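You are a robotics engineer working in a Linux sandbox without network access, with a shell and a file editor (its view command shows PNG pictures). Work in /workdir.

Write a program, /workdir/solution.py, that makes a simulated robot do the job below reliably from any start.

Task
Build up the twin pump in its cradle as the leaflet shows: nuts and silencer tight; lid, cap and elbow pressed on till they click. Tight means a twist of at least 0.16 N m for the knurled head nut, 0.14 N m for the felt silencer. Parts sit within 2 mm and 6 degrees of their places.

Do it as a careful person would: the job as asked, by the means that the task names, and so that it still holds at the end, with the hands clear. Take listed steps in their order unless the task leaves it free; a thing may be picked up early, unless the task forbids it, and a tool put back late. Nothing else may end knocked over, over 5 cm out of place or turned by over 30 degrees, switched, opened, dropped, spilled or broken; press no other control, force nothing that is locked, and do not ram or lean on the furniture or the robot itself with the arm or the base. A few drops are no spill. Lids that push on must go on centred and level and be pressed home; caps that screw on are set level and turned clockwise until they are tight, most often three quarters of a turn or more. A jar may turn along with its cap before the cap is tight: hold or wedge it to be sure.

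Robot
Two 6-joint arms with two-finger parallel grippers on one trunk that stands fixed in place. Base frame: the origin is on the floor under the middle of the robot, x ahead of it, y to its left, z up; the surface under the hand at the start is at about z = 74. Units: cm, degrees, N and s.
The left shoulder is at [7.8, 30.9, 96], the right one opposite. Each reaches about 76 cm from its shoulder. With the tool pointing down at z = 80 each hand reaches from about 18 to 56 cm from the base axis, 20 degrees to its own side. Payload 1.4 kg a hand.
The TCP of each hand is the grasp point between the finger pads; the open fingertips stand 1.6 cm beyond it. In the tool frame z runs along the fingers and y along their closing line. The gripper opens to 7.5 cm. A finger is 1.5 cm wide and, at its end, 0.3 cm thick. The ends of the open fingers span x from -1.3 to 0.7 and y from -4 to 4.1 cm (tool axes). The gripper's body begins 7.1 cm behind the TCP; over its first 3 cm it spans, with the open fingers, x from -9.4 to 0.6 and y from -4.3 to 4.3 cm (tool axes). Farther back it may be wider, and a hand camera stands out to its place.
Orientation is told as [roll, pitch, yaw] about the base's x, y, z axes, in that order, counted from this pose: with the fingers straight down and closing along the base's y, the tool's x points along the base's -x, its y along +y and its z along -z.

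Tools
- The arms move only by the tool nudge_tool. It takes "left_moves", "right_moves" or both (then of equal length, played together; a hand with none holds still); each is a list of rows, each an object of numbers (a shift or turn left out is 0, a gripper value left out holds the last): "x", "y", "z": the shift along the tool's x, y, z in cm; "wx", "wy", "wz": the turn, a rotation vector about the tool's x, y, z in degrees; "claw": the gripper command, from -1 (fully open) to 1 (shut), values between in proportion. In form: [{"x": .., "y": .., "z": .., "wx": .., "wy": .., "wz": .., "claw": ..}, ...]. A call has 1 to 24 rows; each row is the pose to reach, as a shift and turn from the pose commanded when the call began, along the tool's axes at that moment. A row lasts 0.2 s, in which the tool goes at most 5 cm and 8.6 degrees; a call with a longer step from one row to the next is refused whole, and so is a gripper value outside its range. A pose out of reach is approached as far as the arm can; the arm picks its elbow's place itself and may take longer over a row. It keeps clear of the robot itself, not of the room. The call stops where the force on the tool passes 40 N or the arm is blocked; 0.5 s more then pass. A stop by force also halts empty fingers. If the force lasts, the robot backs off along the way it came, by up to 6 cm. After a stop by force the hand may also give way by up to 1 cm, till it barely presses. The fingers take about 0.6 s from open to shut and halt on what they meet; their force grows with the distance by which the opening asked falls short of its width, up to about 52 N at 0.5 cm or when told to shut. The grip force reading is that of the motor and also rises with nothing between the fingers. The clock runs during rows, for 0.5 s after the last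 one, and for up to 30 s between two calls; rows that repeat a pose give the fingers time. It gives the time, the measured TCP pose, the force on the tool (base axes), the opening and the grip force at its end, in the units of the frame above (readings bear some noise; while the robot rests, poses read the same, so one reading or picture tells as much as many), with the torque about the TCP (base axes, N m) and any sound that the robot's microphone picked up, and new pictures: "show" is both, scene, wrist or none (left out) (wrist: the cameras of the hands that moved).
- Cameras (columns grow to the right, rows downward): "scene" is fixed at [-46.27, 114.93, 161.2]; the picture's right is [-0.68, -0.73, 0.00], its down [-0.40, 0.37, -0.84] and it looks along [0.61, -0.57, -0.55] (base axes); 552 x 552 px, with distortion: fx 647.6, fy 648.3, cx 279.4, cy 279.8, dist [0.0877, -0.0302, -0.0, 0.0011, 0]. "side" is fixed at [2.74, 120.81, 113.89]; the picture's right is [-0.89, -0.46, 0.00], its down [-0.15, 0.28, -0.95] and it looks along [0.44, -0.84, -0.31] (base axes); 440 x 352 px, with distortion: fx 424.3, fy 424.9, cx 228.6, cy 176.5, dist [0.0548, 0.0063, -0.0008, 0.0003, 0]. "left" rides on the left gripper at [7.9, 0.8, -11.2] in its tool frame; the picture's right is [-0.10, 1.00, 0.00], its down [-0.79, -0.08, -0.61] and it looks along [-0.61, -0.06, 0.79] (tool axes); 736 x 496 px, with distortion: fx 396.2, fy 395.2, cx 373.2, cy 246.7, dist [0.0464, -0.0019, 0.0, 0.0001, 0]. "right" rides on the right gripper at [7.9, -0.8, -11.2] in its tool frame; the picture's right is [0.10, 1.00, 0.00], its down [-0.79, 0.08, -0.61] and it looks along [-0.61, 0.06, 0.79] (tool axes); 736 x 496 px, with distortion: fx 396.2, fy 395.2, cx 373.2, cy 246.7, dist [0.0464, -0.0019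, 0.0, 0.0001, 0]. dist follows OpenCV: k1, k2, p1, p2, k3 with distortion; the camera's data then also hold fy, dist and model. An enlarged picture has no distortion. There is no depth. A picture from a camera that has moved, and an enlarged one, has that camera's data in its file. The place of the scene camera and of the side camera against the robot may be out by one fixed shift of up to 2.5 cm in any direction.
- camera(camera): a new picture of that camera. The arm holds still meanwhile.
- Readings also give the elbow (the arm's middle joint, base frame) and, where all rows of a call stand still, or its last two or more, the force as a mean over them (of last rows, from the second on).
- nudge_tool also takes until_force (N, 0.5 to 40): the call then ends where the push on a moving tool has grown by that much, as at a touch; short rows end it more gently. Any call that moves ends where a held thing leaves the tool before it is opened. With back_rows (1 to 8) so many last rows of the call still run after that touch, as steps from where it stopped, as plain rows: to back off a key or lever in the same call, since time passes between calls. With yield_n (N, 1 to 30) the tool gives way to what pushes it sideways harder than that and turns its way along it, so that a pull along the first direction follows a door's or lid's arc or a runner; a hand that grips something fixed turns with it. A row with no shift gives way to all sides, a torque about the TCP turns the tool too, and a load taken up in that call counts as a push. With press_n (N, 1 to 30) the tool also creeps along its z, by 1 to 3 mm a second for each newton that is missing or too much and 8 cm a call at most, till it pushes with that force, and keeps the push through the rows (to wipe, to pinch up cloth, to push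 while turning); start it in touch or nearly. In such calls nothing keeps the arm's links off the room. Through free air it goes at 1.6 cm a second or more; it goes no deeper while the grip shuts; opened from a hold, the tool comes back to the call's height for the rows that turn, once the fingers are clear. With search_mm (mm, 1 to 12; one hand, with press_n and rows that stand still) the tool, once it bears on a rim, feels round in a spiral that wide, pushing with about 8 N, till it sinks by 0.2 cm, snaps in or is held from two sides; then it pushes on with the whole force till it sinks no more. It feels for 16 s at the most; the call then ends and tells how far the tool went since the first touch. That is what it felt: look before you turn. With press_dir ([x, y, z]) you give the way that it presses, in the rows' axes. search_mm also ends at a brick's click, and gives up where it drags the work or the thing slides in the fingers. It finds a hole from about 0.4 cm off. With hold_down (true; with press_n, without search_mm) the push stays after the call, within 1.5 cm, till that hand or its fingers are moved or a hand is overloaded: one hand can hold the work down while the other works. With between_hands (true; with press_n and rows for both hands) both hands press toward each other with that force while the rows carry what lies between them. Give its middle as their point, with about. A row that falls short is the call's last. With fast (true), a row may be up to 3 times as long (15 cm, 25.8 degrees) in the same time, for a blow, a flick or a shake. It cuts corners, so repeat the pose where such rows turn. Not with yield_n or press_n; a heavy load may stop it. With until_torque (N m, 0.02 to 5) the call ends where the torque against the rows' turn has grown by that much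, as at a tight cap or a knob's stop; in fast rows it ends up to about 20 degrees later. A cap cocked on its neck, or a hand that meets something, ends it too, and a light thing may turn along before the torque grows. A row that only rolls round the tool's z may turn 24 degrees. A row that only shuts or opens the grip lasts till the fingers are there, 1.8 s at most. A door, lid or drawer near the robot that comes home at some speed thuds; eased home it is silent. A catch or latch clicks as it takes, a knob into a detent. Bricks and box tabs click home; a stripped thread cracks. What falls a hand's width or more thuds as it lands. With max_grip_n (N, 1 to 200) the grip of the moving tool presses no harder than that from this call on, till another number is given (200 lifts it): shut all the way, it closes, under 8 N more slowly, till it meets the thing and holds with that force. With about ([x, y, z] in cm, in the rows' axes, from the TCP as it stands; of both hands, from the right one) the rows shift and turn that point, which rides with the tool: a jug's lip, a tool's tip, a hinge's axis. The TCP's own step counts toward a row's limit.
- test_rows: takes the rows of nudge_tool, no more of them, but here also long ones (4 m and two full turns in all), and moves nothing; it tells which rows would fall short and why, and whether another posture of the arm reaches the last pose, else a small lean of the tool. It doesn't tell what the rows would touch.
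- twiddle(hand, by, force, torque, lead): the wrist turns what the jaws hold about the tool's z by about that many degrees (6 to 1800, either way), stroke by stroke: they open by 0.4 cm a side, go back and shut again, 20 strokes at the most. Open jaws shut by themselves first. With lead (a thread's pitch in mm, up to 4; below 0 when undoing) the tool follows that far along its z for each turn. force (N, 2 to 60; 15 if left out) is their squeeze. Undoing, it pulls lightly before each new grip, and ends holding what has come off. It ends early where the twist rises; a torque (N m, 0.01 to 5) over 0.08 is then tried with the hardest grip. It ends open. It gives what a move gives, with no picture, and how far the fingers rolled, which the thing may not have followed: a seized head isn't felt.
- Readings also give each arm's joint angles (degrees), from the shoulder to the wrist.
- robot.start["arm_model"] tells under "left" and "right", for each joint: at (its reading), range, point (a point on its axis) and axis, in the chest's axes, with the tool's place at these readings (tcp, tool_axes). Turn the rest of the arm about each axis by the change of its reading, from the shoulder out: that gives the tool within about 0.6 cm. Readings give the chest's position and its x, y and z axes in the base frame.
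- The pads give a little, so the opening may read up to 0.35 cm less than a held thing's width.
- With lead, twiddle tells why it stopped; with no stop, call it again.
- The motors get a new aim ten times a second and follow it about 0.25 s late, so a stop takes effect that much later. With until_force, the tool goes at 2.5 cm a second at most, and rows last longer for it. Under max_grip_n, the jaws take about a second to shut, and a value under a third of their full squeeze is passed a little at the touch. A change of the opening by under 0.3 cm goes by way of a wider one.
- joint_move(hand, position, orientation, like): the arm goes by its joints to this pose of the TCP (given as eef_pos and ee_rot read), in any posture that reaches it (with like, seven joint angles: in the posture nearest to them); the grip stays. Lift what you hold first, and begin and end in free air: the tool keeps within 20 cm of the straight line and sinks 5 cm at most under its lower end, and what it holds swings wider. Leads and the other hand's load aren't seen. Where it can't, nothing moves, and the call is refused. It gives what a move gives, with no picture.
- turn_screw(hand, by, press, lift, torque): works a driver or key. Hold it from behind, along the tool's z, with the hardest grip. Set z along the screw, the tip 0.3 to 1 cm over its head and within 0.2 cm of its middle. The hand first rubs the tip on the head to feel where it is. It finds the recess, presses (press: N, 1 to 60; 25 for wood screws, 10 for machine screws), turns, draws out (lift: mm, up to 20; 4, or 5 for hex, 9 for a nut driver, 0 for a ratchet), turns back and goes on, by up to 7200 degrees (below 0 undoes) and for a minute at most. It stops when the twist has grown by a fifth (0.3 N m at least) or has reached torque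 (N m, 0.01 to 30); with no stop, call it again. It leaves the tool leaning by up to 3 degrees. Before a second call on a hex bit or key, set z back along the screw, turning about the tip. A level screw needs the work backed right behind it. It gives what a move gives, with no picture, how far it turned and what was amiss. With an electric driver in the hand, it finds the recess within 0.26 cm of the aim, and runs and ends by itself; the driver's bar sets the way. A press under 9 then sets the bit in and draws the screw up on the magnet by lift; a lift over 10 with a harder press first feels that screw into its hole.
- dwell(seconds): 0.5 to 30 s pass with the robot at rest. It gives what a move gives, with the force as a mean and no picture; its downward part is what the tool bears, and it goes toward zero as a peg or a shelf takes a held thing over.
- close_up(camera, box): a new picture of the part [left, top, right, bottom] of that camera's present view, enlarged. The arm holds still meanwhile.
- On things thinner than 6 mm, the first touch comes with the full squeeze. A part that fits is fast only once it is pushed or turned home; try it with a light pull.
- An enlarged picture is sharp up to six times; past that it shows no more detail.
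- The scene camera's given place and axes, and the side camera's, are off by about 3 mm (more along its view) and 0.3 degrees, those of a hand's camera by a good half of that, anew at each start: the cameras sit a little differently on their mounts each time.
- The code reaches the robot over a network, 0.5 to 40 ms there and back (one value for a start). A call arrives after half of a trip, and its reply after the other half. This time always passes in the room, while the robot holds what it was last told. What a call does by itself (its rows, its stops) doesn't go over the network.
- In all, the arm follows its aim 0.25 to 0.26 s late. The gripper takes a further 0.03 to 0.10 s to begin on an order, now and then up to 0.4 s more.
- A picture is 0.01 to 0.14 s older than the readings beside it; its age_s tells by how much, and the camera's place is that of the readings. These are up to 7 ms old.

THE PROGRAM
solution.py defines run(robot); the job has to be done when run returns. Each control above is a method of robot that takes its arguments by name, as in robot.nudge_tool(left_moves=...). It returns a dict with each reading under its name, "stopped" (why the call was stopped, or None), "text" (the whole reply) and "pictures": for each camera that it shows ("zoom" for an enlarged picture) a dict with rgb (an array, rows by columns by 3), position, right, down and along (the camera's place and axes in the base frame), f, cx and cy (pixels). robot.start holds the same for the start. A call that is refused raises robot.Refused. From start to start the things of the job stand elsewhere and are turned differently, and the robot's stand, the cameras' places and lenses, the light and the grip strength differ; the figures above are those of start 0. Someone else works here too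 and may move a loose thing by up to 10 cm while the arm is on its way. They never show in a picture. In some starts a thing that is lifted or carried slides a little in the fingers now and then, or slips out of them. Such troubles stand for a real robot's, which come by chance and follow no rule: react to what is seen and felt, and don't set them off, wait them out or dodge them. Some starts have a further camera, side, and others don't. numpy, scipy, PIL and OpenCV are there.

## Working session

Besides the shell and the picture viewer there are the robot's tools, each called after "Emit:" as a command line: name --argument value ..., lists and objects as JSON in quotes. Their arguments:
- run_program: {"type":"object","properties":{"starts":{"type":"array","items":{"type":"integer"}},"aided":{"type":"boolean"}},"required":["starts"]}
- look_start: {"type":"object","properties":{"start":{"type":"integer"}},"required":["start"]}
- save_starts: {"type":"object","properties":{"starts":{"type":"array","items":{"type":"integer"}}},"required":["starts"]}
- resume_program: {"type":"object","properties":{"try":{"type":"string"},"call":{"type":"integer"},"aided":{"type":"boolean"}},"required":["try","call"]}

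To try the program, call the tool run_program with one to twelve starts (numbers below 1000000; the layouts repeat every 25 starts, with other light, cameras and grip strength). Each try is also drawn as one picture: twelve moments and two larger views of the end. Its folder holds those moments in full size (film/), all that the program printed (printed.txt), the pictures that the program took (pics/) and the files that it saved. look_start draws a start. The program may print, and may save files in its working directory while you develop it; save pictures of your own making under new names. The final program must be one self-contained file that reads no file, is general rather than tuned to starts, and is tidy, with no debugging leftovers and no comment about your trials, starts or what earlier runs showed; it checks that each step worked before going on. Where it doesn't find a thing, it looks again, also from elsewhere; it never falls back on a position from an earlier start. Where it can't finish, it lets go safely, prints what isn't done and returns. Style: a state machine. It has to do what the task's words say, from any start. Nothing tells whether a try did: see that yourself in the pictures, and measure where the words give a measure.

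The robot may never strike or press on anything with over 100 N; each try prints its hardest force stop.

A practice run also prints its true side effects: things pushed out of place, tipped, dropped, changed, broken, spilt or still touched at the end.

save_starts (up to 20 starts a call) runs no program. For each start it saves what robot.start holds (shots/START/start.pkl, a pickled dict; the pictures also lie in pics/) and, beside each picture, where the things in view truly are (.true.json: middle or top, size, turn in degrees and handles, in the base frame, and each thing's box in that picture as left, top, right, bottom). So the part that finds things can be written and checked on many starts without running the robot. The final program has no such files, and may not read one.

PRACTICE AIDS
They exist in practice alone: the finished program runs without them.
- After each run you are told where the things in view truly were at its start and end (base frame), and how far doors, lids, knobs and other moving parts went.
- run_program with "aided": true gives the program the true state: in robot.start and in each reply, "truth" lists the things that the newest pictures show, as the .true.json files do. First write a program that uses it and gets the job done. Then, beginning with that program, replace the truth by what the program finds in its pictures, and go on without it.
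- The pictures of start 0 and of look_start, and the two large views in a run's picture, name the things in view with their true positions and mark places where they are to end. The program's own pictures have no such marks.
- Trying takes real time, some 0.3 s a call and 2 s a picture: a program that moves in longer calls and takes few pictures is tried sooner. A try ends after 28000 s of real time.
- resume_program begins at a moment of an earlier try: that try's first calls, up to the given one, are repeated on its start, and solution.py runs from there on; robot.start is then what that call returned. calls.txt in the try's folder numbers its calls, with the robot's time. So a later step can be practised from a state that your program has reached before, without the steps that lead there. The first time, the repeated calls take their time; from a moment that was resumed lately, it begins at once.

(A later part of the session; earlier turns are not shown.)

```bash
cd /workdir && cat src/h_job.py
```

```text
# ---------------------------------------------------------------- the job

class Step:
    """One part of the leaflet and its seat in the pump's frame."""

    def __init__(self, kind, x, y, z, yaw=0.0):
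        self.kind, self.seat = kind, pose([x, y, z], yaw=yaw)
        self.clear = max(kind.lead + 1.5, 19.5 - z if abs(y) > 3 else 0)
        self.tilts = (0, 10, 20, 30, 40) if kind in (NUT, ELBOW, SILENCER) else (0, 10, 20)


def leaflet_steps():
    steps = [Step(CAPACITOR, 6, 0, 7.93), Step(LID, -4.5, 0, 10.1), Step(CAP, 6, 0, 13.47)]
    for kind, z in ((SLEEVE, 10.7), (PLATE, 13.96), (REED, 14.9), (GASKET, 14.9)):
        steps += [Step(kind, 0, y, z) for y in BANKS]
    steps += [Step(BLACK_HEAD, 0, 6, 15.2), Step(SILVER_HEAD, 0, -6, 15.2, 180)]
    steps += [Step(NUT, x, y, 17.3) for y in BANKS for x in STUDS]
    return steps + [Step(ELBOW, 0, -7.2, 16.63), Step(SILENCER, 0, 7.2, 16.75), Step(PIPE, 0, 0, 16.5)]


class Plan:
    """Which hand takes which part how, where it brings it, and the state that does so."""

    def __init__(self, cost, hand, part, grasp, target, then):
        self.cost, self.hand, self.part, self.grasp, self.target, self.then = cost, hand, part, grasp, target, then


class Planner:
    """Finds ways to get a part to its seat: straight, by way of a place on the table, or after dragging it nearer."""

    TILTS = range(-30, 56, 5)

    def __init__(self, bench, fitter, step, failed=()):
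        self.bench, self.fitter, self.hands, self.kind = bench, fitter, (fitter, fitter.other), step.kind
        self.failed = failed
        self.seatings = []
        seats, obstacles, assembly = self.kind.alike(step.seat), bench.obstacles(), bench.assembly()
        for grasp in self.kind.grasps(step.tilts):
            tools = withdrawn(grasp.tool(bench.gauge.pump @ seats), 1, 0.6)
            costs = fitter.rate(tools, grasp.loose, obstacles, 20, step.clear, 0.05)
            for k, eye in enumerate((inverse(bench.gauge.pump) @ tools @ fitter.mount)[:, :3, 3]):
                if np.isfinite(costs[k]):
                    hidden = assembly.hides(eye, carry(seats[k], self.kind.hull) + (self.kind.lead + 0.5) * UP, 0.3).mean()
                    costs[k] += 8 * hidden if hidden < 0.27 else np.inf
            if self.kind.fastening == "screw":
                free = fitter.free_to_turn(grasp.hold, grasp.wide, pose(0.5 * UP) @ bench.gauge.pump @ seats, obstacles)
                room = np.cumprod([np.roll(free, k) for k in range(13)], 0).sum(0)
                costs += np.where(room > 3, 0.3 * (13 - room), np.inf)
            if np.isfinite(costs.min()):
                self.seatings.append((costs.min() + 0.04 * abs(grasp.tilt), grasp, seats[np.argmin(costs)]))

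    def plan(self):
        """The best plan for any of the loose parts of the kind, or None."""
        for way in (self.direct, self.staged, self.dragged) if self.seatings else ():
            plans = [plan for part in self.bench.loose if part.kind is self.kind
                     for plan in way(part, self.bench.obstacles(part))]
            if plans:
                return min(plans, key=lambda plan: plan.cost)
        return None

    def shunned(self, hand, part, grasp):
        """The added cost of a way that is like those which have gone wrong."""
        return 1.5 * sum(plan.hand is hand and abs(plan.grasp.tilt - grasp.tilt) < 4 and norm(plan.part.place - part.place) < 5
                         for plan in self.failed)

    def direct_costs(self, poses, obstacles):
        """For each pose of the part, the cost of seating it from there."""
        return np.min([cost + self.fitter.pick_costs(self.kind, grasp, poses, obstacles)[0]
                       for cost, grasp, _ in self.seatings], 0)

    def remoteness(self, poses):
        """How far each pose is beyond the fitter's easy reach."""
        return np.maximum(np.linalg.norm((poses[..., :3, 3] - self.fitter.chain.foot)[..., :2], axis=-1) - 42, 0)

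    def direct(self, part, obstacles):
        for cost, grasp, seat in self.seatings:
            cost += self.fitter.pick_costs(self.kind, grasp, part.level[None], obstacles)[0][0]
            if np.isfinite(cost):
                yield Plan(cost + self.shunned(self.fitter, part, grasp), self.fitter, part, grasp, seat, "bring")

    def places(self, hand, grasp, origin, obstacles):
        """Where a hand can set the part down: the poses, the way it holds the part in each, and the costs."""
        grid, free = self.bench.floor(2.0)
        room = obstacles.gaps(grid[free] + 0.5 * UP, self.kind.radius, 4.0)
        spots, room = upright_poses(grid[free], [0], TABLE)[room > 1.0], room[room > 1.0]
        far = np.linalg.norm((spots[:, :3, 3] - hand.chain.foot)[:, :2], axis=1)
        worth = room - 0.2 * self.remoteness(spots) - 0.2 * np.maximum(np.abs(far - 36 - 0.35 * grasp.tilt) - 8, 0)
        best = np.argsort(0.02 * np.linalg.norm(spots[:, :3, 3] - origin, axis=1) - worth)[:30]
        poses = upright_poses(spots[best, :3, 3], range(0, self.kind.period or 1, 20), TABLE)
        costs, ways = hand.pick_costs(self.kind, grasp, poses, obstacles)
        costs += 0.01 * np.linalg.norm(poses[:, :3, 3] - origin, axis=1)
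        return (values[np.isfinite(costs)] for values in (poses, ways, costs))

    def takes(self, part, grasps, obstacles):
        """Which hands can take the part with which of these grasps, and at what cost; the best first."""
        takes = [(hand.pick_costs(self.kind, grasp, part.level[None], obstacles)[0][0] + 0.03 * abs(grasp.tilt)
                  + self.shunned(hand, part, grasp), hand, grasp) for hand in self.hands for grasp in grasps]
        return sorted((take for take in takes if np.isfinite(take[0])), key=lambda take: take[0])

    def staged(self, part, obstacles):
        grasps, halfway = self.kind.grasps(self.TILTS), []
        takes = self.takes(part, grasps, obstacles) or self.takes(
            part, [grasp.swayed(sway) for grasp in grasps if grasp.width < 3.6 for sway in (-8, 8)], obstacles)
        for cost, hand, grasp in takes[:6]:
            poses, ways, puts = self.places(hand, grasp.swayed(0), part.place, obstacles)
            if len(poses):
                totals = cost + puts + self.direct_costs(poses, obstacles)
                if np.isfinite(totals.min()):
                    return [Plan(totals.min(), hand, part, grasp, ways[np.argmin(totals)], "stage")]
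                totals = cost + puts + 0.3 * self.remoteness(poses)
                if self.remoteness(poses[np.argmin(totals)]) < self.remoteness(part.pose) - 4:
                    halfway.append(Plan(totals.min() + 10, hand, part, grasp, ways[np.argmin(totals)], "stage"))
        return halfway

    def dragged(self, part, obstacles):
        kind = self.kind
        if part.rest or kind.rim is None:
            return
        shifts = np.array([length * level_dir(angle) for angle in range(0, 360, 15) for length in (3, 5, 7, 10)])
        track = carry(part.level, kind.bulk) + shifts[:, None, None] * np.linspace(0, 1, 8)[:, None, None]
        gaps = obstacles.gaps(track, 0.0, 2.5).min(2)
        free = (gaps > np.minimum(gaps[:, :1] - 0.1, 1.0)).all(1) & (track[:, -1, :, 0].min(1) > Bench.NEAR_EDGE + 2)
        shifts, gaps = shifts[free], gaps[free]
        if not len(shifts):
            return
        ends = upright_poses(part.place + shifts, [yaw_of(part.pose)], TABLE)
        for hand in self.hands:
            if norm((part.place - hand.chain.foot)[:2]) > 78:
                continue
            later = np.min([hand.pick_costs(kind, grasp, ends, obstacles)[0] + 0.06 * grasp.tilt
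                            for grasp in kind.grasps([0, 15, 30, 40])], 0)
            far = np.linalg.norm((ends[:, :3, 3] - hand.chain.foot)[:, :2], axis=1)
            hemmed = 9 - obstacles.gaps(ends[:, :3, 3] + 10 * UP, 0.0, 9.0)
            totals = np.minimum(later, 6 + 0.3 * np.abs(far - 40) + hemmed) + 0.05 * np.linalg.norm(shifts, axis=1) - 0.5 * gaps.min(1)
            best, shunned = np.inf, [plan.grasp for plan in self.failed if plan.hand is hand and plan.then == "drag"]
            for k in np.argsort(totals)[:40]:
                if totals[k] + 1.5 > best:
                    break
                cost, hook = hand.hook(part, shifts[k], obstacles, shunned)
                if totals[k] + cost < best:
                    best = totals[k] + cost
                    yield Plan(best, hand, part, hook, shifts[k], "drag")


class Job:
    """The state machine. Each state is a method that returns the name of the next one."""

    MOVES, TROUBLES, STROKES = 24, 8, 24
    AT_THE_SEAT = ("insert", "start_thread", "screw", "release", "check", "inspect", "retake")

    def __init__(self, robot):
        self.robot, self.mishaps = robot, (Trouble, robot.Refused, ArithmeticError, LookupError, ValueError)
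        self.bench = Bench(Gauge())
        self.hands = [Hand(robot, side, self.bench) for side in ("left", "right")]
        for hand, other in zip(self.hands, self.hands[::-1]):
            hand.other = other
        self.steps = leaflet_steps()
        self.fitter = self.plan = self.broken_off = None
        self.moves, self.troubles, self.failed, self.fast = 0, 0, [], False
        self.state = "prepare"

    def run(self):
        while self.state:
            self.advance()

    def advance(self):
        try:
            self.state = getattr(self, self.state)()
        except self.mishaps as trouble:
            print("%s: %s" % (self.state, trouble))
            self.troubles += 1
            if self.state != "recover":
                self.broken_off = self.state
            self.state = "recover" if self.troubles <= self.TROUBLES else "give_up"

    @property
    def step(self):
        return self.steps[0]

    def lacking(self):
        """The kinds of which fewer parts are known than are still needed."""
        needed, known = [step.kind for step in self.steps], [part.kind for part in self.bench.loose]
        return [kind for kind in KINDS if known.count(kind) < needed.count(kind)]

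    def use(self, hand):
        hand.other.park()
        return hand

    # -- getting to know the bench

    def prepare(self):
        for hand in self.hands:
            hand.leave(0, max(100 - hand.tool[2, 3], 1))
            hand.park()
            hand.find_mount()
        return "find_pump"

    def find_pump(self):
        for view, camera in self.overviews():
            fit = self.bench.find_pump(view, camera)
            if fit:
                self.bench.place_pump(camera @ fit.pose)
                self.bench.note_leaflet(view, self.bench.gauge.pump @ inverse(fit.pose), Shape())
                return "calibrate"
        raise Trouble("the pump is not in sight")

    def overviews(self):
        """Pictures of the table with their cameras' poses: from the fixed cameras first, then from the hands."""
        for name in ("scene", "side"):
            if name in self.robot.start["pictures"]:
                view = View(self.robot.start["pictures"][name])
                yield view, view.stated
                view = View(self.robot.camera(camera=name)["pictures"][name])
                yield view, view.stated
        for hand in self.hands:
            for joints in self.use(hand).outlooks()[:6]:
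                hand.travel(joints)
                yield hand.picture(), hand.camera

    def calibrate(self):
        """Learns each arm's errors by looking at the pump from several sides."""
        pump = self.bench.gauge.pump
        self.fitter = self.hands[0 if pump[1, 3] > 0 else 1]
        marks = carry(pump, np.r_[dots(11, (4, 8), (4, 3), (0, 0)), dots(18, (3.4, 6)), dots(1, (6, 11))])
        for hand in (self.fitter, self.fitter.other):
            postures = self.use(hand).outlooks(400)
            worth = np.sqrt(hand.sees(postures, marks, Shape(), 55.0)).sum(1)
            seen = 0
            for _ in range(7):
                joints = postures[np.argmax(worth)]
                worth *= 1 - np.exp(-(np.linalg.norm(postures - joints, axis=1) / 60) ** 2)
                hand.travel(joints)
                seen += hand.see_pump(hand.picture(), None, 4, 2500)
                if seen == 3:
                    break
            else:
                raise Trouble("the pump doesn't show to the %s hand" % hand.side)
        return "survey"

    def survey(self):
        self.search(KINDS)
        self.bench.note_fixtures()
        return "choose"

    def search(self, kinds, near=None):
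        """Looks over the table with both hands till no part of these kinds is lacking."""
        grid, free = self.bench.floor(2.0)
        cells = grid[free] + UP
        need = np.ones(len(cells)) if near is None else 0.02 + (np.linalg.norm(cells - near, axis=1) < 13)
        offers = {}
        for hand in self.hands:
            postures = hand.outlooks()
            offers[hand] = postures, hand.sees(postures, cells, self.bench.blinds())
        last = next((hand for hand in self.hands if hand is getattr(self.plan, "hand", None)), self.fitter.other)
        for _ in range(24):
            wanted = [kind for kind in self.lacking() if kind in kinds]
            if not wanted:
                return
            gains = {hand: offers[hand][1] @ need * (1 if hand is last else 0.5) for hand in self.hands}
            last = max(self.hands, key=lambda hand: gains[hand].max())
            joints, values = (offer[np.argmax(gains[last])] for offer in offers[last])
            need *= 1 - 0.95 * np.sqrt(values)
            self.use(last).travel(joints, Arm.OPEN)
            view = last.picture()
            last.see_pump(view)
            self.bench.note_leaflet(view, last.camera, last.cover())
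            self.bench.scan(view, last.camera, last.cover(), self.lacking())

    # -- planning

    def choose(self):
        if not self.steps:
            return "finish"
        kind = self.step.kind
        self.plan, self.moves = None, self.moves + 1
        if self.moves > self.MOVES:
            return "give_up"
        if not any(part.kind is kind for part in self.bench.loose):
            self.search([kind])
        self.plan = Planner(self.bench, self.fitter, self.step, self.failed).plan()
        if self.plan is None:
            self.bench.loose = [part for part in self.bench.loose if part.kind is not kind]
            self.troubles += 2
            raise Trouble("no %s can be found and taken" % kind.name)
        return "approach"

    # -- moving parts

    def approach(self):
        plan, hand, part = self.plan, self.use(self.plan.hand), self.plan.part
        if plan.then != "drag":
            part.pose = hand.pick_costs(part.kind, plan.grasp, part.level[None], self.bench.obstacles(part))[1][0]
        hand.travel(hand.joints_for(withdrawn(plan.grasp.tool(part.level), 1.5, Hand.CLEAR)), plan.grasp.wide)
        if not hand.see_part(part, 0.6):
            self.failed.append(plan)
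            self.bench.loose.remove(part)
            self.search([part.kind], part.place)
            return "choose"
        return "drag" if plan.then == "drag" else "take"

    def drag(self):
        plan, before = self.plan, self.plan.part.place
        plan.hand.drag(plan.part, plan.grasp, plan.target)
        if (plan.part.place - before) @ unit(plan.target) < 0.7:
            self.failed.append(plan)
        return "choose"

    def take(self):
        self.plan.hand.pick(self.plan.part, self.plan.grasp)
        return self.plan.then

    def stage(self):
        self.plan.hand.put(self.plan.target)
        return "choose"

    def bring(self):
        hand, seat = self.fitter, self.plan.target
        hand.travel(hand.joints_for(shifted(self.bench.gauge.pump @ seat, self.step.clear * UP) @ inverse(hand.hold)))
        view = hand.picture()
        hand.see_hold(view)
        hand.see_pump(view)
        return "insert"

    def insert(self):
        hand, seat, kind = self.fitter, self.plan.target, self.step.kind
        self.fast = False
        for _ in range(4):
            hand.settle(shifted(self.bench.gauge.pump @ seat, hand.over(seat) * UP) @ inverse(hand.hold),
                        hand.hold[:3, 3], 0.12, 0.5, 1.5, 3)
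            hand.slide(shifted(self.bench.gauge.pump @ seat, (kind.lead + 0.6) * UP) @ inverse(hand.hold), 1.0)
            hand.line_up(seat, kind.lead + 0.45)
            clicks = hand.clicks
            hand.enter(seat, 0.6 if kind is GASKET else -0.6, 18 if kind.fastening == "click" else 7)
            if kind.fastening == "click":
                self.fast = hand.clicks > clicks
                if self.fast:
                    return "release"
            elif kind.fastening == "screw":
                if hand.over(seat) < kind.lead - 0.17:
                    return "start_thread"
            elif hand.over(seat) < (0.65 if kind is GASKET else 0.3):
                return "release"
            hand.leave(9, kind.lead + 1 - hand.over(seat), 0.8)
        raise Trouble("the %s doesn't go on" % kind.name)

    def start_thread(self):
        """Turns the part into its thread before the fingers first let go of it."""
        hand, part, seat = self.fitter, self.plan.part, self.plan.target
        spot = shifted(self.bench.gauge.pump @ seat, hand.over(seat) * UP)
        yaws = hand.yaw_at(spot, hand.hold) - np.arange(0, 220, 5.0)
        free = hand.free_to_turn(hand.hold, hand.grasp.wide, upright_poses(spot[None, :3, 3], yaws, spot[2, 3]),
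                                 self.bench.obstacles())
        hand.swing(spot, hand.hold, yaws[np.argmin(np.r_[True, free[3:], False]) + 1], 4.0,
                   push=hand.SCREW_PUSH, until_torque=0.3)
        height = hand.over(seat)
        hand.relax()
        hand.feel_hold()
        if height > part.kind.lead - 0.15:
            raise Trouble("the %s hasn't caught its thread" % part.kind.name)
        part.pose, hand.part = shifted(seat, hand.over(seat) * UP), None
        hand.grip(hand.grasp.loose, 2)
        hand.grip(hand.grasp.wide)
        return "screw"

    def screw(self):
        """Runs the part down stroke by stroke till it withstands a firm twist."""
        hand, part, seat, gauge = self.fitter, self.plan.part, self.plan.target, self.bench.gauge
        grasp, begin, end = hand.stroke_plan(part.kind, gauge.pump @ seat, self.bench.obstacles())
        spot = shifted(gauge.pump @ part.pose, 0.3 * UP)
        goal = grasp.tool(pose(spot[:3, 3], yaw=np.clip(hand.yaw_at(spot, grasp.hold), end, begin)))
        if norm((goal - hand.tool)[:3, 3]) > 2:
            hand.travel(hand.joints_for(shifted(goal, (grasp.depth + 1.5) * UP)), grasp.wide)
        hand.slide(goal, 1.5)
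        for _ in range(self.STROKES):
            hand.swing(shifted(gauge.pump @ part.pose, 0.3 * UP), grasp.hold, begin, 8.0)
            if not hand.see_seated(part, 50.0):
                raise Trouble("the %s doesn't show on its thread" % part.kind.name)
            height = (part.pose - seat)[2, 3]
            part.pose = shifted(seat, height * UP)
            spot = gauge.pump @ part.pose
            hand.settle(grasp.tool(pose(spot[:3, 3], yaw=begin)), hand.TIPS, 0.12, 0.1, 1.5, 4)
            hand.grip(0.0)
            self.fast = hand.wind(spot, grasp.hold, end, 8.0 if height > 0.24 else 4.0)
            hand.relax()
            hand.grip(grasp.wide)
            if self.fast:
                hand.lift_off(part)
                return "check"
        raise Trouble("the %s doesn't get tight" % part.kind.name)

    def release(self):
        hand, part = self.fitter, self.plan.part
        part.pose, hand.part = self.plan.target, None
        hand.grip(hand.grasp.loose, 2)
        hand.lift_off(part)
        return "check"

    def check(self):
        """Looks whether the part sits as it should."""
        hand, part, seat, kind = self.fitter, self.plan.part, self.plan.target, self.step.kind
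        hand.grip(min(self.plan.grasp.width + 3, Arm.OPEN))
        part.pose = seat
        if not hand.see_seated(part):
            return "inspect"
        return self.judge()

    def inspect(self):
        """Looks for the part on its seat from other sides."""
        hand, part, seat, pump = self.fitter, self.plan.part, self.plan.target, self.bench.gauge.pump
        postures = hand.outlooks()
        marks = carry(pump @ seat, part.kind.hull[part.kind.hull[:, 2] > part.kind.height / 2])
        for joints in postures[np.argsort(-hand.sees(postures, marks, self.bench.blinds(), 30.0).sum(1))[:3]]:
            hand.travel(joints, Arm.OPEN)
            part.pose = seat
            if hand.see_seated(part):
                return self.judge()
        print("the %s is not on its seat" % part.kind.name)
        return "choose"

    def judge(self):
        """Names the state that follows on seeing the part at its seat."""
        part, kind = self.plan.part, self.step.kind
        miss = inverse(self.plan.target) @ part.pose
        placed = norm(miss[:2, 3]) < 0.3 and tilt_of(miss) < 6 and (not kind.period or abs(yaw_of(miss)) < 6)
        if kind.fastening == "screw" and placed and not self.fast:
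            return "screw"
        if not placed or miss[2, 3] > 0.3 or kind.fastening and not self.fast:
            return "retake"
        self.bench.fitted.append(part)
        self.steps.pop(0)
        self.moves, self.troubles, self.failed = 0, 0, []
        return "choose"

    def retake(self):
        """Takes hold of a part that sits badly, to fit it anew."""
        hand, part, grasp, seat = self.fitter, self.plan.part, self.plan.grasp, self.plan.target
        print("the %s doesn't sit right" % part.kind.name)
        self.troubles += 2
        if self.troubles > self.TROUBLES:
            return "give_up"
        where = self.bench.gauge.pump @ part.pose
        hand.travel(hand.joints_for(shifted(grasp.tool(where), self.step.clear * UP)), grasp.wide)
        hand.slide(shifted(grasp.tool(where), 0.5 * UP), 1.0)
        hand.seize(part, grasp, where)
        hand.leave(20, max(part.kind.lead + 1 - hand.over(seat), 0.5), 0.8)
        return "insert"

    # -- trouble and the end

    def recover(self):
        """Gets the hands clear, takes stock of what they hold, and names the state to go on with."""
        plan, dropped = self.plan, False
        for hand in self.hands:
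            if hand.part and not hand.holds:
                hand.part, dropped = None, True
            hand.back_off()
        if self.broken_off in ("prepare", "find_pump", "calibrate", "survey"):
            return "find_pump" if self.broken_off == "calibrate" else self.broken_off
        if plan is None:
            return "choose"
        if plan.hand.part:
            again = plan not in self.failed and self.broken_off != "set_down"
            self.failed.append(plan)
            return plan.then if again else "set_down"
        if self.broken_off in self.AT_THE_SEAT:
            return "inspect"
        if dropped:
            self.bench.loose.append(plan.part)
        else:
            self.failed.append(plan)
        return "choose"

    def set_down(self):
        """Puts the held part on a free place of the table."""
        hand = self.plan.hand
        _, ways, costs = Planner(self.bench, self.fitter, self.step).places(hand, hand.grasp, hand.tool[:3, 3], self.bench.obstacles())
        if not len(ways):
            raise Trouble("no place for the %s" % hand.part.kind.name)
        hand.put(ways[np.argmin(costs)])
        return "choose"

    def give_up(self):
        print("Not done: " + ", ".join(step.kind.name for step in self.steps))
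        for hand in self.hands:
            try:
                if hand.holds:
                    hand.back_off()
                    self.set_down()
                hand.part = None
                hand.back_off()
                hand.park()
            except self.mishaps as trouble:
                print("the %s hand stays where it is: %s" % (hand.side, trouble))
        return None

    def finish(self):
        for hand in self.hands:
            hand.park()
        print("The pump is built up.")
        return None


def run(robot):
    Job(robot).run()
```

```bash
cd /workdir && cat src/g_hand.py
```

```text
# ---------------------------------------------------------------- looking and handling

class Trouble(Exception):
    """A step did not go as planned."""


def withdrawn(tools, straight, rise):
    """Tool poses lifted by `rise`: straight up for the first stretch, then also back along the fingers."""
    back = UP - tools[..., :3, 2]
    lifted = np.array(tools)
    lifted[..., :3, 3] += min(rise, straight) * UP + max(rise - straight, 0) * back / back[..., 2:]
    return lifted


class Hand(Arm):
    """An arm at work on the bench."""

    CLEAR = 8.5
    RAKE_WIDTH, RAKE_PUSH, SCREW_PUSH = 1.0, 6.0, 3.0
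    FIRM, TIGHT = 0.37, 0.48
    RAKES = np.array([leaning(sway, tilt) @ turn([0, 0, roll]) for sway in (-40, -15, 0, 15, 40)
                      for tilt in (-20, 0, 15, 30, 40, 45, 50, 55, 60, 64) for roll in (-90, -65, -45, -28, 0, 28, 45, 65, 90)])

    def __init__(self, robot, side, bench):
        super().__init__(robot, side, bench.gauge)
        self.bench, self.other = bench, None
        self.lens = View(robot.start["pictures"][side])
        self.part = self.grasp = self.hold = None
        self.random = np.random.default_rng(0)

    # -- getting about

    def bulk(self):
        """The room that this arm takes up."""
        centres = np.r_[carry(self.tool, hand_balls(self.side, self.width)[0]), self.chain.forward(self.joints)[0][2:]]
        shape = Shape().solid((centres[:, None] + 4.5 * np.r_[np.eye(3), -np.eye(3)]).reshape(-1, 3))
        return shape.prism(circle(7, self.chain.foot[:2], 8), 86, 125)

    def obstacles(self, without=None):
        return self.bench.obstacles(without).add(self.other.bulk())

    def travel(self, joints, width=None):
        """Goes to a posture by a clear way. The fingers first go to `width`, where nothing is in their way."""
        obstacles = self.obstacles()
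        if width is not None and abs(width - self.width) > 0.2:
            if min(Space(self, obstacles, each).gaps(self.joints[None])[0] for each in np.linspace(self.width, width, 4)) < 0.5:
                self.back_off()
            self.grip(width)
        load = carry(self.hold, self.part.kind.bulk) if self.part else None
        path = Space(self, obstacles, self.width, load).route(self.joints, joints)
        if path is None:
            raise Trouble("no clear way")
        if not self.follow(path, 3.0 if self.part else 4.0):
            raise Trouble("the arm was stopped on its way")
        if self.astray:
            self.regain()

    def slide(self, goal, pace=1.5, **options):
        if not self.glide(goal, pace, **options):
            raise Trouble("the hand met something")

    def park(self):
        sign = self.chain.sign
        joints = self.joints_for(pose([22, -52 * sign, 102], leaning(-50 * sign, 5)))
        if np.abs(joints - self.joints).max() > 8:
            self.travel(joints)

    def rate(self, tools, width, obstacles, straight, rise, need=0.3):
        """The cost of working at each of these poses and of leaving it upward; infinite if that can't be done."""
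        costs, space = np.zeros(len(tools)), Space(self, obstacles, width)
        heights = np.linspace(0, rise, int(rise / 2.2) + 2)
        postures = [self.joints_for(withdrawn(tools, straight, height)) for height in heights]
        slack = np.min([self.slack(joints) for joints in postures], 0)
        costs += np.where(slack > 2, 0.1 * np.maximum(12 - slack, 0) + 0.003 * np.abs(postures[0][:, 5]), np.inf)
        narrowest = np.full(len(tools), 1.2)
        for joints in postures:
            alive = np.flatnonzero(np.isfinite(costs) & (narrowest > need))
            if len(alive):
                narrowest[alive] = np.minimum(narrowest[alive], space.gaps(joints[alive], 1.2, graze=2.0))
        return np.where(narrowest > need, costs + 2 * (1.2 - narrowest), np.inf)

    def pick_costs(self, kind, grasp, poses, obstacles):
        """For each pose of a part, the cost of the best way to reach it with this grasp, and that way."""
        ways = poses[:, None] @ kind.alike(np.eye(4))
        costs = self.rate(grasp.tool(ways.reshape(-1, 4, 4)), grasp.wide, obstacles, 1.5, self.CLEAR).reshape(len(poses), -1)
        return costs.min(1), ways[np.arange(len(poses)), costs.argmin(1)]

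    def hook(self, part, shift, obstacles, shunned):
        """The best way to set a fingertip behind an edge of a part to rake it along, and its cost.

        Ways like the `shunned` ones cost more.
        """
        kind, ahead, level = part.kind, unit(shift), part.level
        rotations = turn([0, 0, heading(part.place - self.chain.foot)]) @ self.RAKES
        points, fingers = finger_ends(self.RAKE_WIDTH) @ rotations.transpose(0, 2, 1), rotations[:, :, 2]
        lows = points[..., 2].min(1)

        def section(dip):
            """What of the fingers lies within `dip` of their lowest point: its middle, and its outline about that."""
            under = np.where(points[..., 2:] < lows[:, None, None] + dip, points, np.nan)
            middles = np.c_[(np.nanmax(under, 1) + np.nanmin(under, 1))[:, :2] / 2, lows + dip]
            return middles, np.nan_to_num((under - middles[:, None]) * [1, 1, 0])

        fronts = [middles @ ahead + (outlines @ ahead).max(1) for middles, outlines in map(section, (0.1, 0.6))]
        slopes = np.degrees(np.arctan2(0.5, fronts[1] - fronts[0]))
        tilts = np.degrees(np.arccos(-fingers[:, 2]))
        costs = 0.02 * tilts + 0.12 * np.maximum(35 - slopes, 0) + 0.003 * (1 + unit(fingers * [1, 1, 0]) @ ahead) * tilts ** 2
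        for hook in shunned:
            costs += 3 * (Rotation.from_matrix(hook.tool(level)[:3, :3].T @ rotations).magnitude() < 0.35)
        dips = [min(0.6, kind.rim - 0.1)]
        middles, outlines = section(dips[0])
        behind = kind.extent(-ahead @ level[:3, :3], (outlines @ level[:3, :3])[..., :2]).max(1) + 0.15
        places, totals = [level[:3, 3] - behind[:, None] * ahead + kind.rim * UP - middles], [costs]
        for x, y, radius in kind.holes:
            dips.append(min(0.6 * radius, 0.6))
            middles, outlines = section(dips[-1])
            places.append(carry(level, [x, y, kind.rim]) - middles)
            totals.append(np.where(np.linalg.norm(outlines, axis=2).max(1) < radius, costs + (1 if radius > 0.4 else 4), np.inf))
        tools = np.tile(np.eye(4), (len(places) * len(rotations), 1, 1))
        tools[:, :3, :3], tools[:, :3, 3] = np.tile(rotations, (len(places), 1, 1)), np.concatenate(places)
        totals = np.concatenate(totals)
        for share, rise in ((0, self.CLEAR), (1, self.CLEAR), (0.5, 1.0)):
            totals[totals > 14] = np.inf
            alive = np.flatnonzero(np.isfinite(totals))
            if not len(alive):
                return np.inf, None
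            totals[alive] += self.rate(pose(share * shift) @ tools[alive], self.RAKE_WIDTH, obstacles, 1.5, rise, 0.5) / 3
        best = np.argmin(totals)
        edge, way = divmod(best, len(rotations))
        return totals[best], Grasp(inverse(tools[best]) @ level, self.RAKE_WIDTH, round(tilts[way]), dips[edge], 0.0)

    def outlooks(self, count=200):
        """Random postures high over the table."""
        draws = self.random.uniform([20, -80, 90, -10, -115], [62, 80, 112, 55, 115], (8 * count, 5))
        joints = self.joints_for(np.array([
            pose(self.chain.foot * [1, 1, 0] + far * level_dir(swing) + z * UP, leaning(swing, tilt) @ turn([0, 0, roll]))
            for far, swing, z, tilt, roll in draws]))
        joints = joints[self.slack(joints) > 6]
        gaps, heights = Space(self, self.obstacles(), self.OPEN).room(joints, 4.0)
        return joints[(gaps > 3.5) & (heights > 12)][:count]

    def sees(self, joints, points, blinds, far=52.0):
        """For each posture, how steeply the camera sees each point; 0 where it doesn't see it well."""
        cover, values = self.cover(), []
        for camera in self.true(joints) @ self.mount:
            seen = carry(inverse(camera), points)
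            good = Bench.well_seen(self.lens, camera, points, far) & self.lens.holds(self.lens.project(seen), 35)
            good[good] = ~cover.hides(np.zeros(3), seen[good], 0.5) & ~blinds.hides(camera[:3, 3], points[good], 0.8)
            values.append(good * ((camera[2, 3] - points[:, 2]) / np.linalg.norm(seen, axis=1)) ** 2)
        return np.array(values)

    # -- looking

    def cover(self, load=True):
        """What the hand puts before its camera, in the camera's frame."""
        shape = Shape().add(hand_cover(self.width), inverse(self.mount))
        return shape.add(self.part.kind.shape, inverse(self.mount) @ self.hold) if self.part and load else shape

    def zoom(self, points, sharpness=55.0):
        return self.close_up(self.lens, carry(inverse(self.camera), points), sharpness)

    def find_mount(self):
        """Finds how the camera sits on the hand, from the fingers at two openings."""
        doubt = adjoint(self.mount) @ spread(0.12, 0.25) @ adjoint(self.mount).T
        for width in (2.6, self.OPEN):
            self.grip(width, 3)
            fit = Fit(self.picture(), finger_shape(self.side, self.width), inverse(self.mount), doubt).run(2, 500)
            if fit.score > 0.4:
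                self.mount, doubt = inverse(fit.pose), fit.left

    def sight(self, view, shape, where, own, cover, on_pump=False, keep=2, tries=800):
        """Fits a shape that should stand at `where`, give or take `own` and what the gauge leaves open."""
        rows = -adjoint(inverse(where) @ self.tool) @ self.sensitivity(self.links)
        if on_pump:
            rows[:, Gauge.PUMP] = adjoint(inverse(where) @ self.gauge.pump)
        doubt = rows @ self.gauge.doubt @ rows.T + own
        return Fit(view, shape, inverse(self.camera) @ where, doubt, cover).run(keep, tries), rows

    def trust(self, fit, rows):
        self.gauge.learn(rows, fit.doubt, fit.offset, fit.left)

    def see_pump(self, view, extra=None, keep=2, tries=800):
        """Sets the gauge by the pump in this picture. True if the pump showed well enough."""
        cover = self.cover()
        if extra:
            cover.add(extra.kind.shape, inverse(self.camera) @ self.gauge.pump @ extra.pose)
        fit, rows = self.sight(view, self.bench.assembly(), self.gauge.pump, spread(0.01, 0.05), cover, True, keep, tries)
        if fit.score > 0.55 and fit.count > 90:
            self.trust(fit, rows)
            return True
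        return False

    def coloured(self, view, kind, fit, groups=None):
        """Tells whether enough of a fitted part shows, and in the colours of its kind."""
        blinds = self.bench.blinds() if groups is None else Shape()
        hidden = self.bench.mask(view, self.camera, blinds.add(self.cover(), self.camera))
        return fit.count > 25 and kind.paint.match(view, fit.pose[None], hidden, groups)[0][0] > 0.6

    def see_part(self, part, doubt):
        """Measures a loose part anew from close by. True if it is there."""
        kind = part.kind
        view = self.zoom(carry(part.pose, kind.hull * [1 + 2 * doubt / kind.radius, 1 + 2 * doubt / kind.radius, 1]))
        cover = self.cover().add(self.bench.obstacles(part), inverse(self.camera))
        own = spread([doubt, doubt, 0.04], [0.25, 0.25, 8 * doubt if kind.period else 0.1])
        fit, rows = self.sight(view, kind.shape, part.level, own, cover)
        if fit.score < 0.55 or not self.coloured(view, kind, fit):
            return False
        self.trust(fit, rows)
        part.pose, part.rank = self.camera @ fit.pose, fit.score
        return True

    def see_seated(self, part, sharpness=40.0):
        """Measures how a part sits on the pump, near where it should. True if it shows there."""
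        kind = part.kind
        view = self.zoom(carry(self.gauge.pump @ part.pose, kind.hull * max(2.6 / kind.radius, 1)), sharpness)
        self.see_pump(view, part)
        cover = self.cover().add(self.bench.assembly(part), inverse(self.camera) @ self.gauge.pump)
        doubt = spread([0.08, 0.08, 0.3], [1.5, 1.5, 2.0 if kind.period else 0.1])
        fit, _ = self.sight(view, kind.shape, self.gauge.pump @ part.pose, doubt, cover, True)
        if fit.score < 0.55 or not self.coloured(view, kind, fit, 1):
            return False
        part.pose = inverse(self.gauge.pump) @ self.camera @ fit.pose
        return True

    @property
    def holds(self):
        return self.part is not None and abs(self.width - self.grasp.width + 0.15) < 0.45

    def feel_hold(self):
        if not self.holds:
            raise Trouble("the %s is not in the fingers" % self.part.kind.name)

    def see_hold(self, view):
        """Measures how the part lies in the fingers. Raises Trouble if it isn't there."""
        kind, cover = self.part.kind, self.cover(load=False).add(self.bench.assembly(), inverse(self.camera) @ self.gauge.pump)
        self.feel_hold()
        lever = adjoint(inverse(self.hold) @ pose([0, 0, 1.0]))

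        def fitted(shift, swing, tries):
            doubt = lever @ spread([shift, 0.04, shift], [0.8, swing, 0.8]) @ lever.T
            return Fit(view, kind.shape, inverse(self.mount) @ self.hold, doubt, cover).run(2, tries)
        fit = fitted(0.1, 1.5, 300)
        if fit.score < 0.78:
            slid = fitted(0.5, 9.0, 1500)
            if slid.score > max(fit.score + 0.08, 0.65) and slid.count > 0.75 * fit.count:
                fit = slid
        if fit.score < 0.45:
            raise Trouble("the %s doesn't show in the fingers" % kind.name)
        self.hold = self.mount @ fit.pose

    # -- handling loose parts

    def pick(self, part, grasp):
        """From above a part that has just been measured, takes it and lifts it clear."""
        straight = 1.5 if part.rest else 0.5
        self.slide(withdrawn(grasp.tool(part.pose), straight, min(grasp.depth + 0.8, 4.0)), 2.0)
        if not self.see_part(part, 0.2):
            raise Trouble("the %s is no longer there" % part.kind.name)
        self.slide(withdrawn(grasp.tool(part.pose), straight, 0.5), 1.0)
        self.seize(part, grasp, part.pose)
        self.bench.loose.remove(part)
        self.leave(straight, self.CLEAR, 1.5)
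        self.feel_hold()

    def seize(self, part, grasp, where):
        """With the fingers about a part, brings them to their place and shuts them."""
        goal, nip = grasp.tool(where), (0, 0, 1.0)
        self.settle(shifted(goal, 0.3 * UP), nip, 0.08, 0.2, 1.5, 4)
        self.settle(goal, nip, 0.1, 0.08, 1.5, 3)
        hold = grasp.aside @ inverse(self.tool) @ where
        self.grip(grasp.width + 0.5)
        self.grip(0.0)
        if abs(self.width - grasp.width + 0.15) > 0.4:
            self.grip(grasp.wide)
            raise Trouble("the fingers missed the %s" % part.kind.name)
        hold[1, :] = grasp.hold[1, :]
        self.part, self.grasp = part, grasp.swayed(0)
        self.hold = pose(hold[:3, 3], Rotation.from_matrix(hold[:3, :3]).as_matrix())

    def leave(self, straight, rise, pace=2.0):
        """Lifts the hand clear."""
        tool = self.tool
        bend = withdrawn(tool, straight, min(straight, rise))
        self.follow(self.eased(np.r_[between(tool, bend), between(bend, withdrawn(tool, straight, rise))]), pace)

    def back_off(self):
        """Takes the hand up out of whatever it was at; empty fingers open first."""
        self.relax()
        if self.part is None:
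            self.grip(min(max(self.width + 1.2, 2.5), self.OPEN), 2)
        tool = self.tool
        over_pump = self.gauge.pump_origin is not None and norm((tool - self.gauge.pump)[:2, 3]) < 12.5
        rise = (BED + 25 if over_pump else TABLE + self.CLEAR + 2) - tool[2, 3]
        if rise > 0.5:
            self.leave(20 if over_pump else 1.5, rise, 1.2)

    def lift_off(self, part):
        """Lifts the open fingers straight up from a part on the pump, till they are above it and above the studs."""
        top = BED + max(part.place[2] + part.kind.height, 18.3)
        self.leave(20, top + 2.2 - carry(self.tool, self.TIPS)[2], 1.3)

    def put(self, where):
        """Sets the held part down on the table."""
        part, kind = self.part, self.part.kind
        self.travel(self.joints_for(withdrawn(where @ inverse(self.hold), 1.5, self.CLEAR)))
        self.slide(withdrawn(where @ inverse(self.hold), 1.5, 1.5), 2.0)
        self.see_hold(self.zoom(carry(self.tool @ self.hold, kind.hull)))
        goal = where @ inverse(self.hold)
        self.settle(shifted(goal, 0.6 * UP), self.hold[:3, 3], 0.3, 0.2, 0.8, 4)
        self.touch_down(goal)
        self.bear(-2.0 * UP, self.hold[:3, 3])
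        self.relax()
        part.pose, part.rest = self.tool @ self.hold, 0.0
        part.pose = part.level
        self.bench.loose.append(part)
        self.grip(self.grasp.loose, 2)
        self.grip(self.grasp.wide)
        self.part = None
        self.leave(1.5, self.CLEAR)

    def drag(self, part, hook, shift):
        """From above a part, sets a fingertip behind one of its edges and rakes it in for as long as it follows."""
        self.slide(withdrawn(hook.tool(part.pose), 1.5, 2.0), 2.0)
        self.see_part(part, 0.2)
        goal, ahead, stride = hook.tool(part.pose), unit(shift), 0.15 + 2 * hook.depth
        self.settle(shifted(goal, (hook.depth + 0.35) * UP), self.TIPS, 0.08, 0.2, 2.5, 6)
        self.touch_down(goal)
        self.bear(-self.RAKE_PUSH / 2 * UP, self.TIPS)
        start, origin, touch = self.tool, part.place, carry(inverse(hook.hold), self.TIPS)
        for gone in np.arange(stride, norm(shift) + 0.8 + stride, stride):
            before = carry(self.tool, self.TIPS)
            pulled = self.glide(shifted(start, gone * ahead), 0.5, push=self.RAKE_PUSH)
            tips = carry(self.tool, self.TIPS)
            part.pose = shifted(part.pose, 0.8 * (tips - before) * [1, 1, 0])
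            seen = self.see_part(part, 0.5)
            if not pulled or (part.place - origin) @ ahead > norm(shift) - 0.3:
                break
            if seen and (tips - carry(part.pose, touch)) @ ahead > stride:
                break
        self.relax()
        self.leave(1.5, self.CLEAR)

    def sink(self, depth, owed):
        """Aims the tool lower by `depth`, and makes up what is `owed` sideways and in turn. Returns how far it sank.

        What the move leaves open is written back to `owed`.
        """
        before, point = self.tool, self.hold[:3, 3] if self.part else (0, 0, 1.5)
        owed[2] = -depth
        change = self.best_change(owed, point, np.array([0.05, 0.05, 0.08, 0.8, 0.8, 0.6]))
        owed -= self.rates(point) @ change
        way, lag = np.sign(change), self.aim - self.joints
        self.send(self.short_rows([self.aim + change + np.where(way * lag < 0.15, self.leads(way) - lag, 0)]))
        return (carry(before, point) - carry(self.tool, point))[2]

    def touch_down(self, goal):
        """Lowers the tool in short steps till it rests on something near this pose."""
        short, owed = 0.0, np.zeros(6)
        for _ in range(12):
            height = (self.tool - goal)[2, 3]
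            depth = np.clip(0.6 * height, 0.15, 0.4)
            short = max(short + depth - self.sink(depth, owed) - 0.03, 0)
            if short > 0.2 and height < 0.6 or short > 0.6 or height < -0.7:
                return

    # -- fitting

    def line_up(self, seat, height):
        """Brings the held part exactly over its seat, by pictures of both."""
        kind = self.part.kind
        for _ in range(4):
            if norm(turn_of(inverse(self.grasp.hold) @ self.hold)) > 14:
                raise Trouble("the %s lies askew in the fingers" % kind.name)
            spot = self.gauge.pump @ seat
            self.settle(shifted(spot, height * UP) @ inverse(self.hold), self.hold[:3, 3], 0.05, 0.15, 0.8, 6)
            before = inverse(self.gauge.pump) @ self.tool @ self.hold
            view = self.zoom(np.r_[carry(self.tool @ self.hold, kind.hull), carry(spot, kind.hull)], 42.0)
            self.see_hold(view)
            if not (self.see_pump(view) or self.see_pump(self.picture())):
                raise Trouble("the pump doesn't show under the %s" % kind.name)
            after = inverse(self.gauge.pump) @ self.tool @ self.hold
            if np.linalg.norm(carry(after, kind.bulk[[0, -1]]) - carry(before, kind.bulk[[0, -1]]), axis=1).max() < 0.2:
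                break
        self.settle(shifted(self.gauge.pump @ seat, height * UP) @ inverse(self.hold), self.hold[:3, 3], 0.05, 0.2, 0.8, 5)

    def over(self, seat):
        """How high the held part is over its seat."""
        return (self.tool @ self.hold - self.gauge.pump @ seat)[2, 3]

    def enter(self, seat, depth, limit):
        """Lowers the held part till it is `depth` over its seat, clicks, or withstands a push of `limit` newtons."""
        clicks, short, force, owed = self.clicks, 0.0, 0.0, np.zeros(6)
        while self.over(seat) > depth and force < limit and self.clicks == clicks:
            height = self.over(seat)
            if short < 0.35:
                down = min(0.25 if height > self.part.kind.lead - 0.4 else 0.6, max(height - max(depth, 0), 0) + 0.2)
                if height > self.part.kind.lead + 0.05:
                    owed = self.miss(self.gauge.pump @ seat @ inverse(self.hold), self.hold[:3, 3])
                short = max(short + down - self.sink(down, owed) - 0.05, 0)
            else:
                force = max(force + 2.0, 5.0)
                self.bear(-force * UP, self.hold[:3, 3])
                if height - self.over(seat) > 0.3 and self.over(seat) > 0.6:
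                    self.relax()
                    short = force = 0.0
            self.feel_hold()
        self.relax()

    # -- screwing

    def free_to_turn(self, hold, width, poses, obstacles):
        """For each pose of a part that is held so, whether the hand can stand there with ease."""
        tools = poses @ inverse(hold)
        return (self.rate(tools, width, obstacles, 20, 1.0, 0.1) < 3.2) & (self.joints_for(tools)[:, 2] > Chain.BEND + 28)

    def stroke_plan(self, kind, spot, obstacles):
        """The grasp that turns a part farthest at this spot, and the yaws at which a stroke begins and ends."""
        yaws = heading(spot[:3, 3] - self.chain.foot) + np.arange(130, -131, -5.0)
        poses, best = upright_poses(spot[None, :3, 3], yaws, spot[2, 3]), (0, None, 0, 0)
        for grasp in kind.grasps((13, 8, 20, 28)):
            free = self.free_to_turn(grasp.hold, grasp.wide, poses, obstacles)
            for first, last in np.flatnonzero(np.diff(np.r_[False, free, False])).reshape(-1, 2):
                if last - first > best[0] + 3:
                    best = last - first, grasp, yaws[first], yaws[last - 1]
        if best[0] < 8:
            raise Trouble("no room to turn the %s" % kind.name)
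        return best[1:]

    def yaw_at(self, spot, hold):
        """The yaw of a part held so, counted on from the arm's heading without a jump."""
        ahead = heading(spot[:3, 3] - self.chain.foot)
        return ahead + wrap(yaw_of(self.tool @ hold) - ahead)

    def swing(self, spot, hold, yaw, pace, **options):
        """Turns the hand about the upright line through the spot. False if it was stopped."""
        now = self.yaw_at(spot, hold)
        poses = upright_poses(spot[None, :3, 3], np.linspace(now, yaw, int(abs(yaw - now) / 3) + 2)[1:], spot[2, 3])
        return self.follow(self.joints_for(poses @ inverse(hold)), pace, fast=pace > 4, **options)

    @property
    def twist(self):
        """The clockwise torque that the hand puts on what it holds, friction included."""
        return self.reply[self.side + "_ft_torque"][2]

    def wind(self, spot, hold, end, pace):
        """One clockwise stroke as far as the yaw `end`. True if the part has become tight on the way.

        The twist that counts as tight leaves room for the friction that the reading includes.
        """
        if self.swing(spot, hold, end, pace, push=self.SCREW_PUSH, until_torque=0.25) and self.twist < self.FIRM:
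            return False
        stride, firm = 4.0, 0
        for _ in range(14):
            yaw = self.yaw_at(spot, hold)
            if yaw < end - 9:
                break
            self.swing(spot, hold, yaw - stride, 3.0, push=self.SCREW_PUSH)
            stride, firm = np.clip(yaw - self.yaw_at(spot, hold) + 1.5, 4.0, 6.0), firm + (self.twist > self.FIRM)
            if self.twist > self.TIGHT or firm > 5:
                return True
        return False
```

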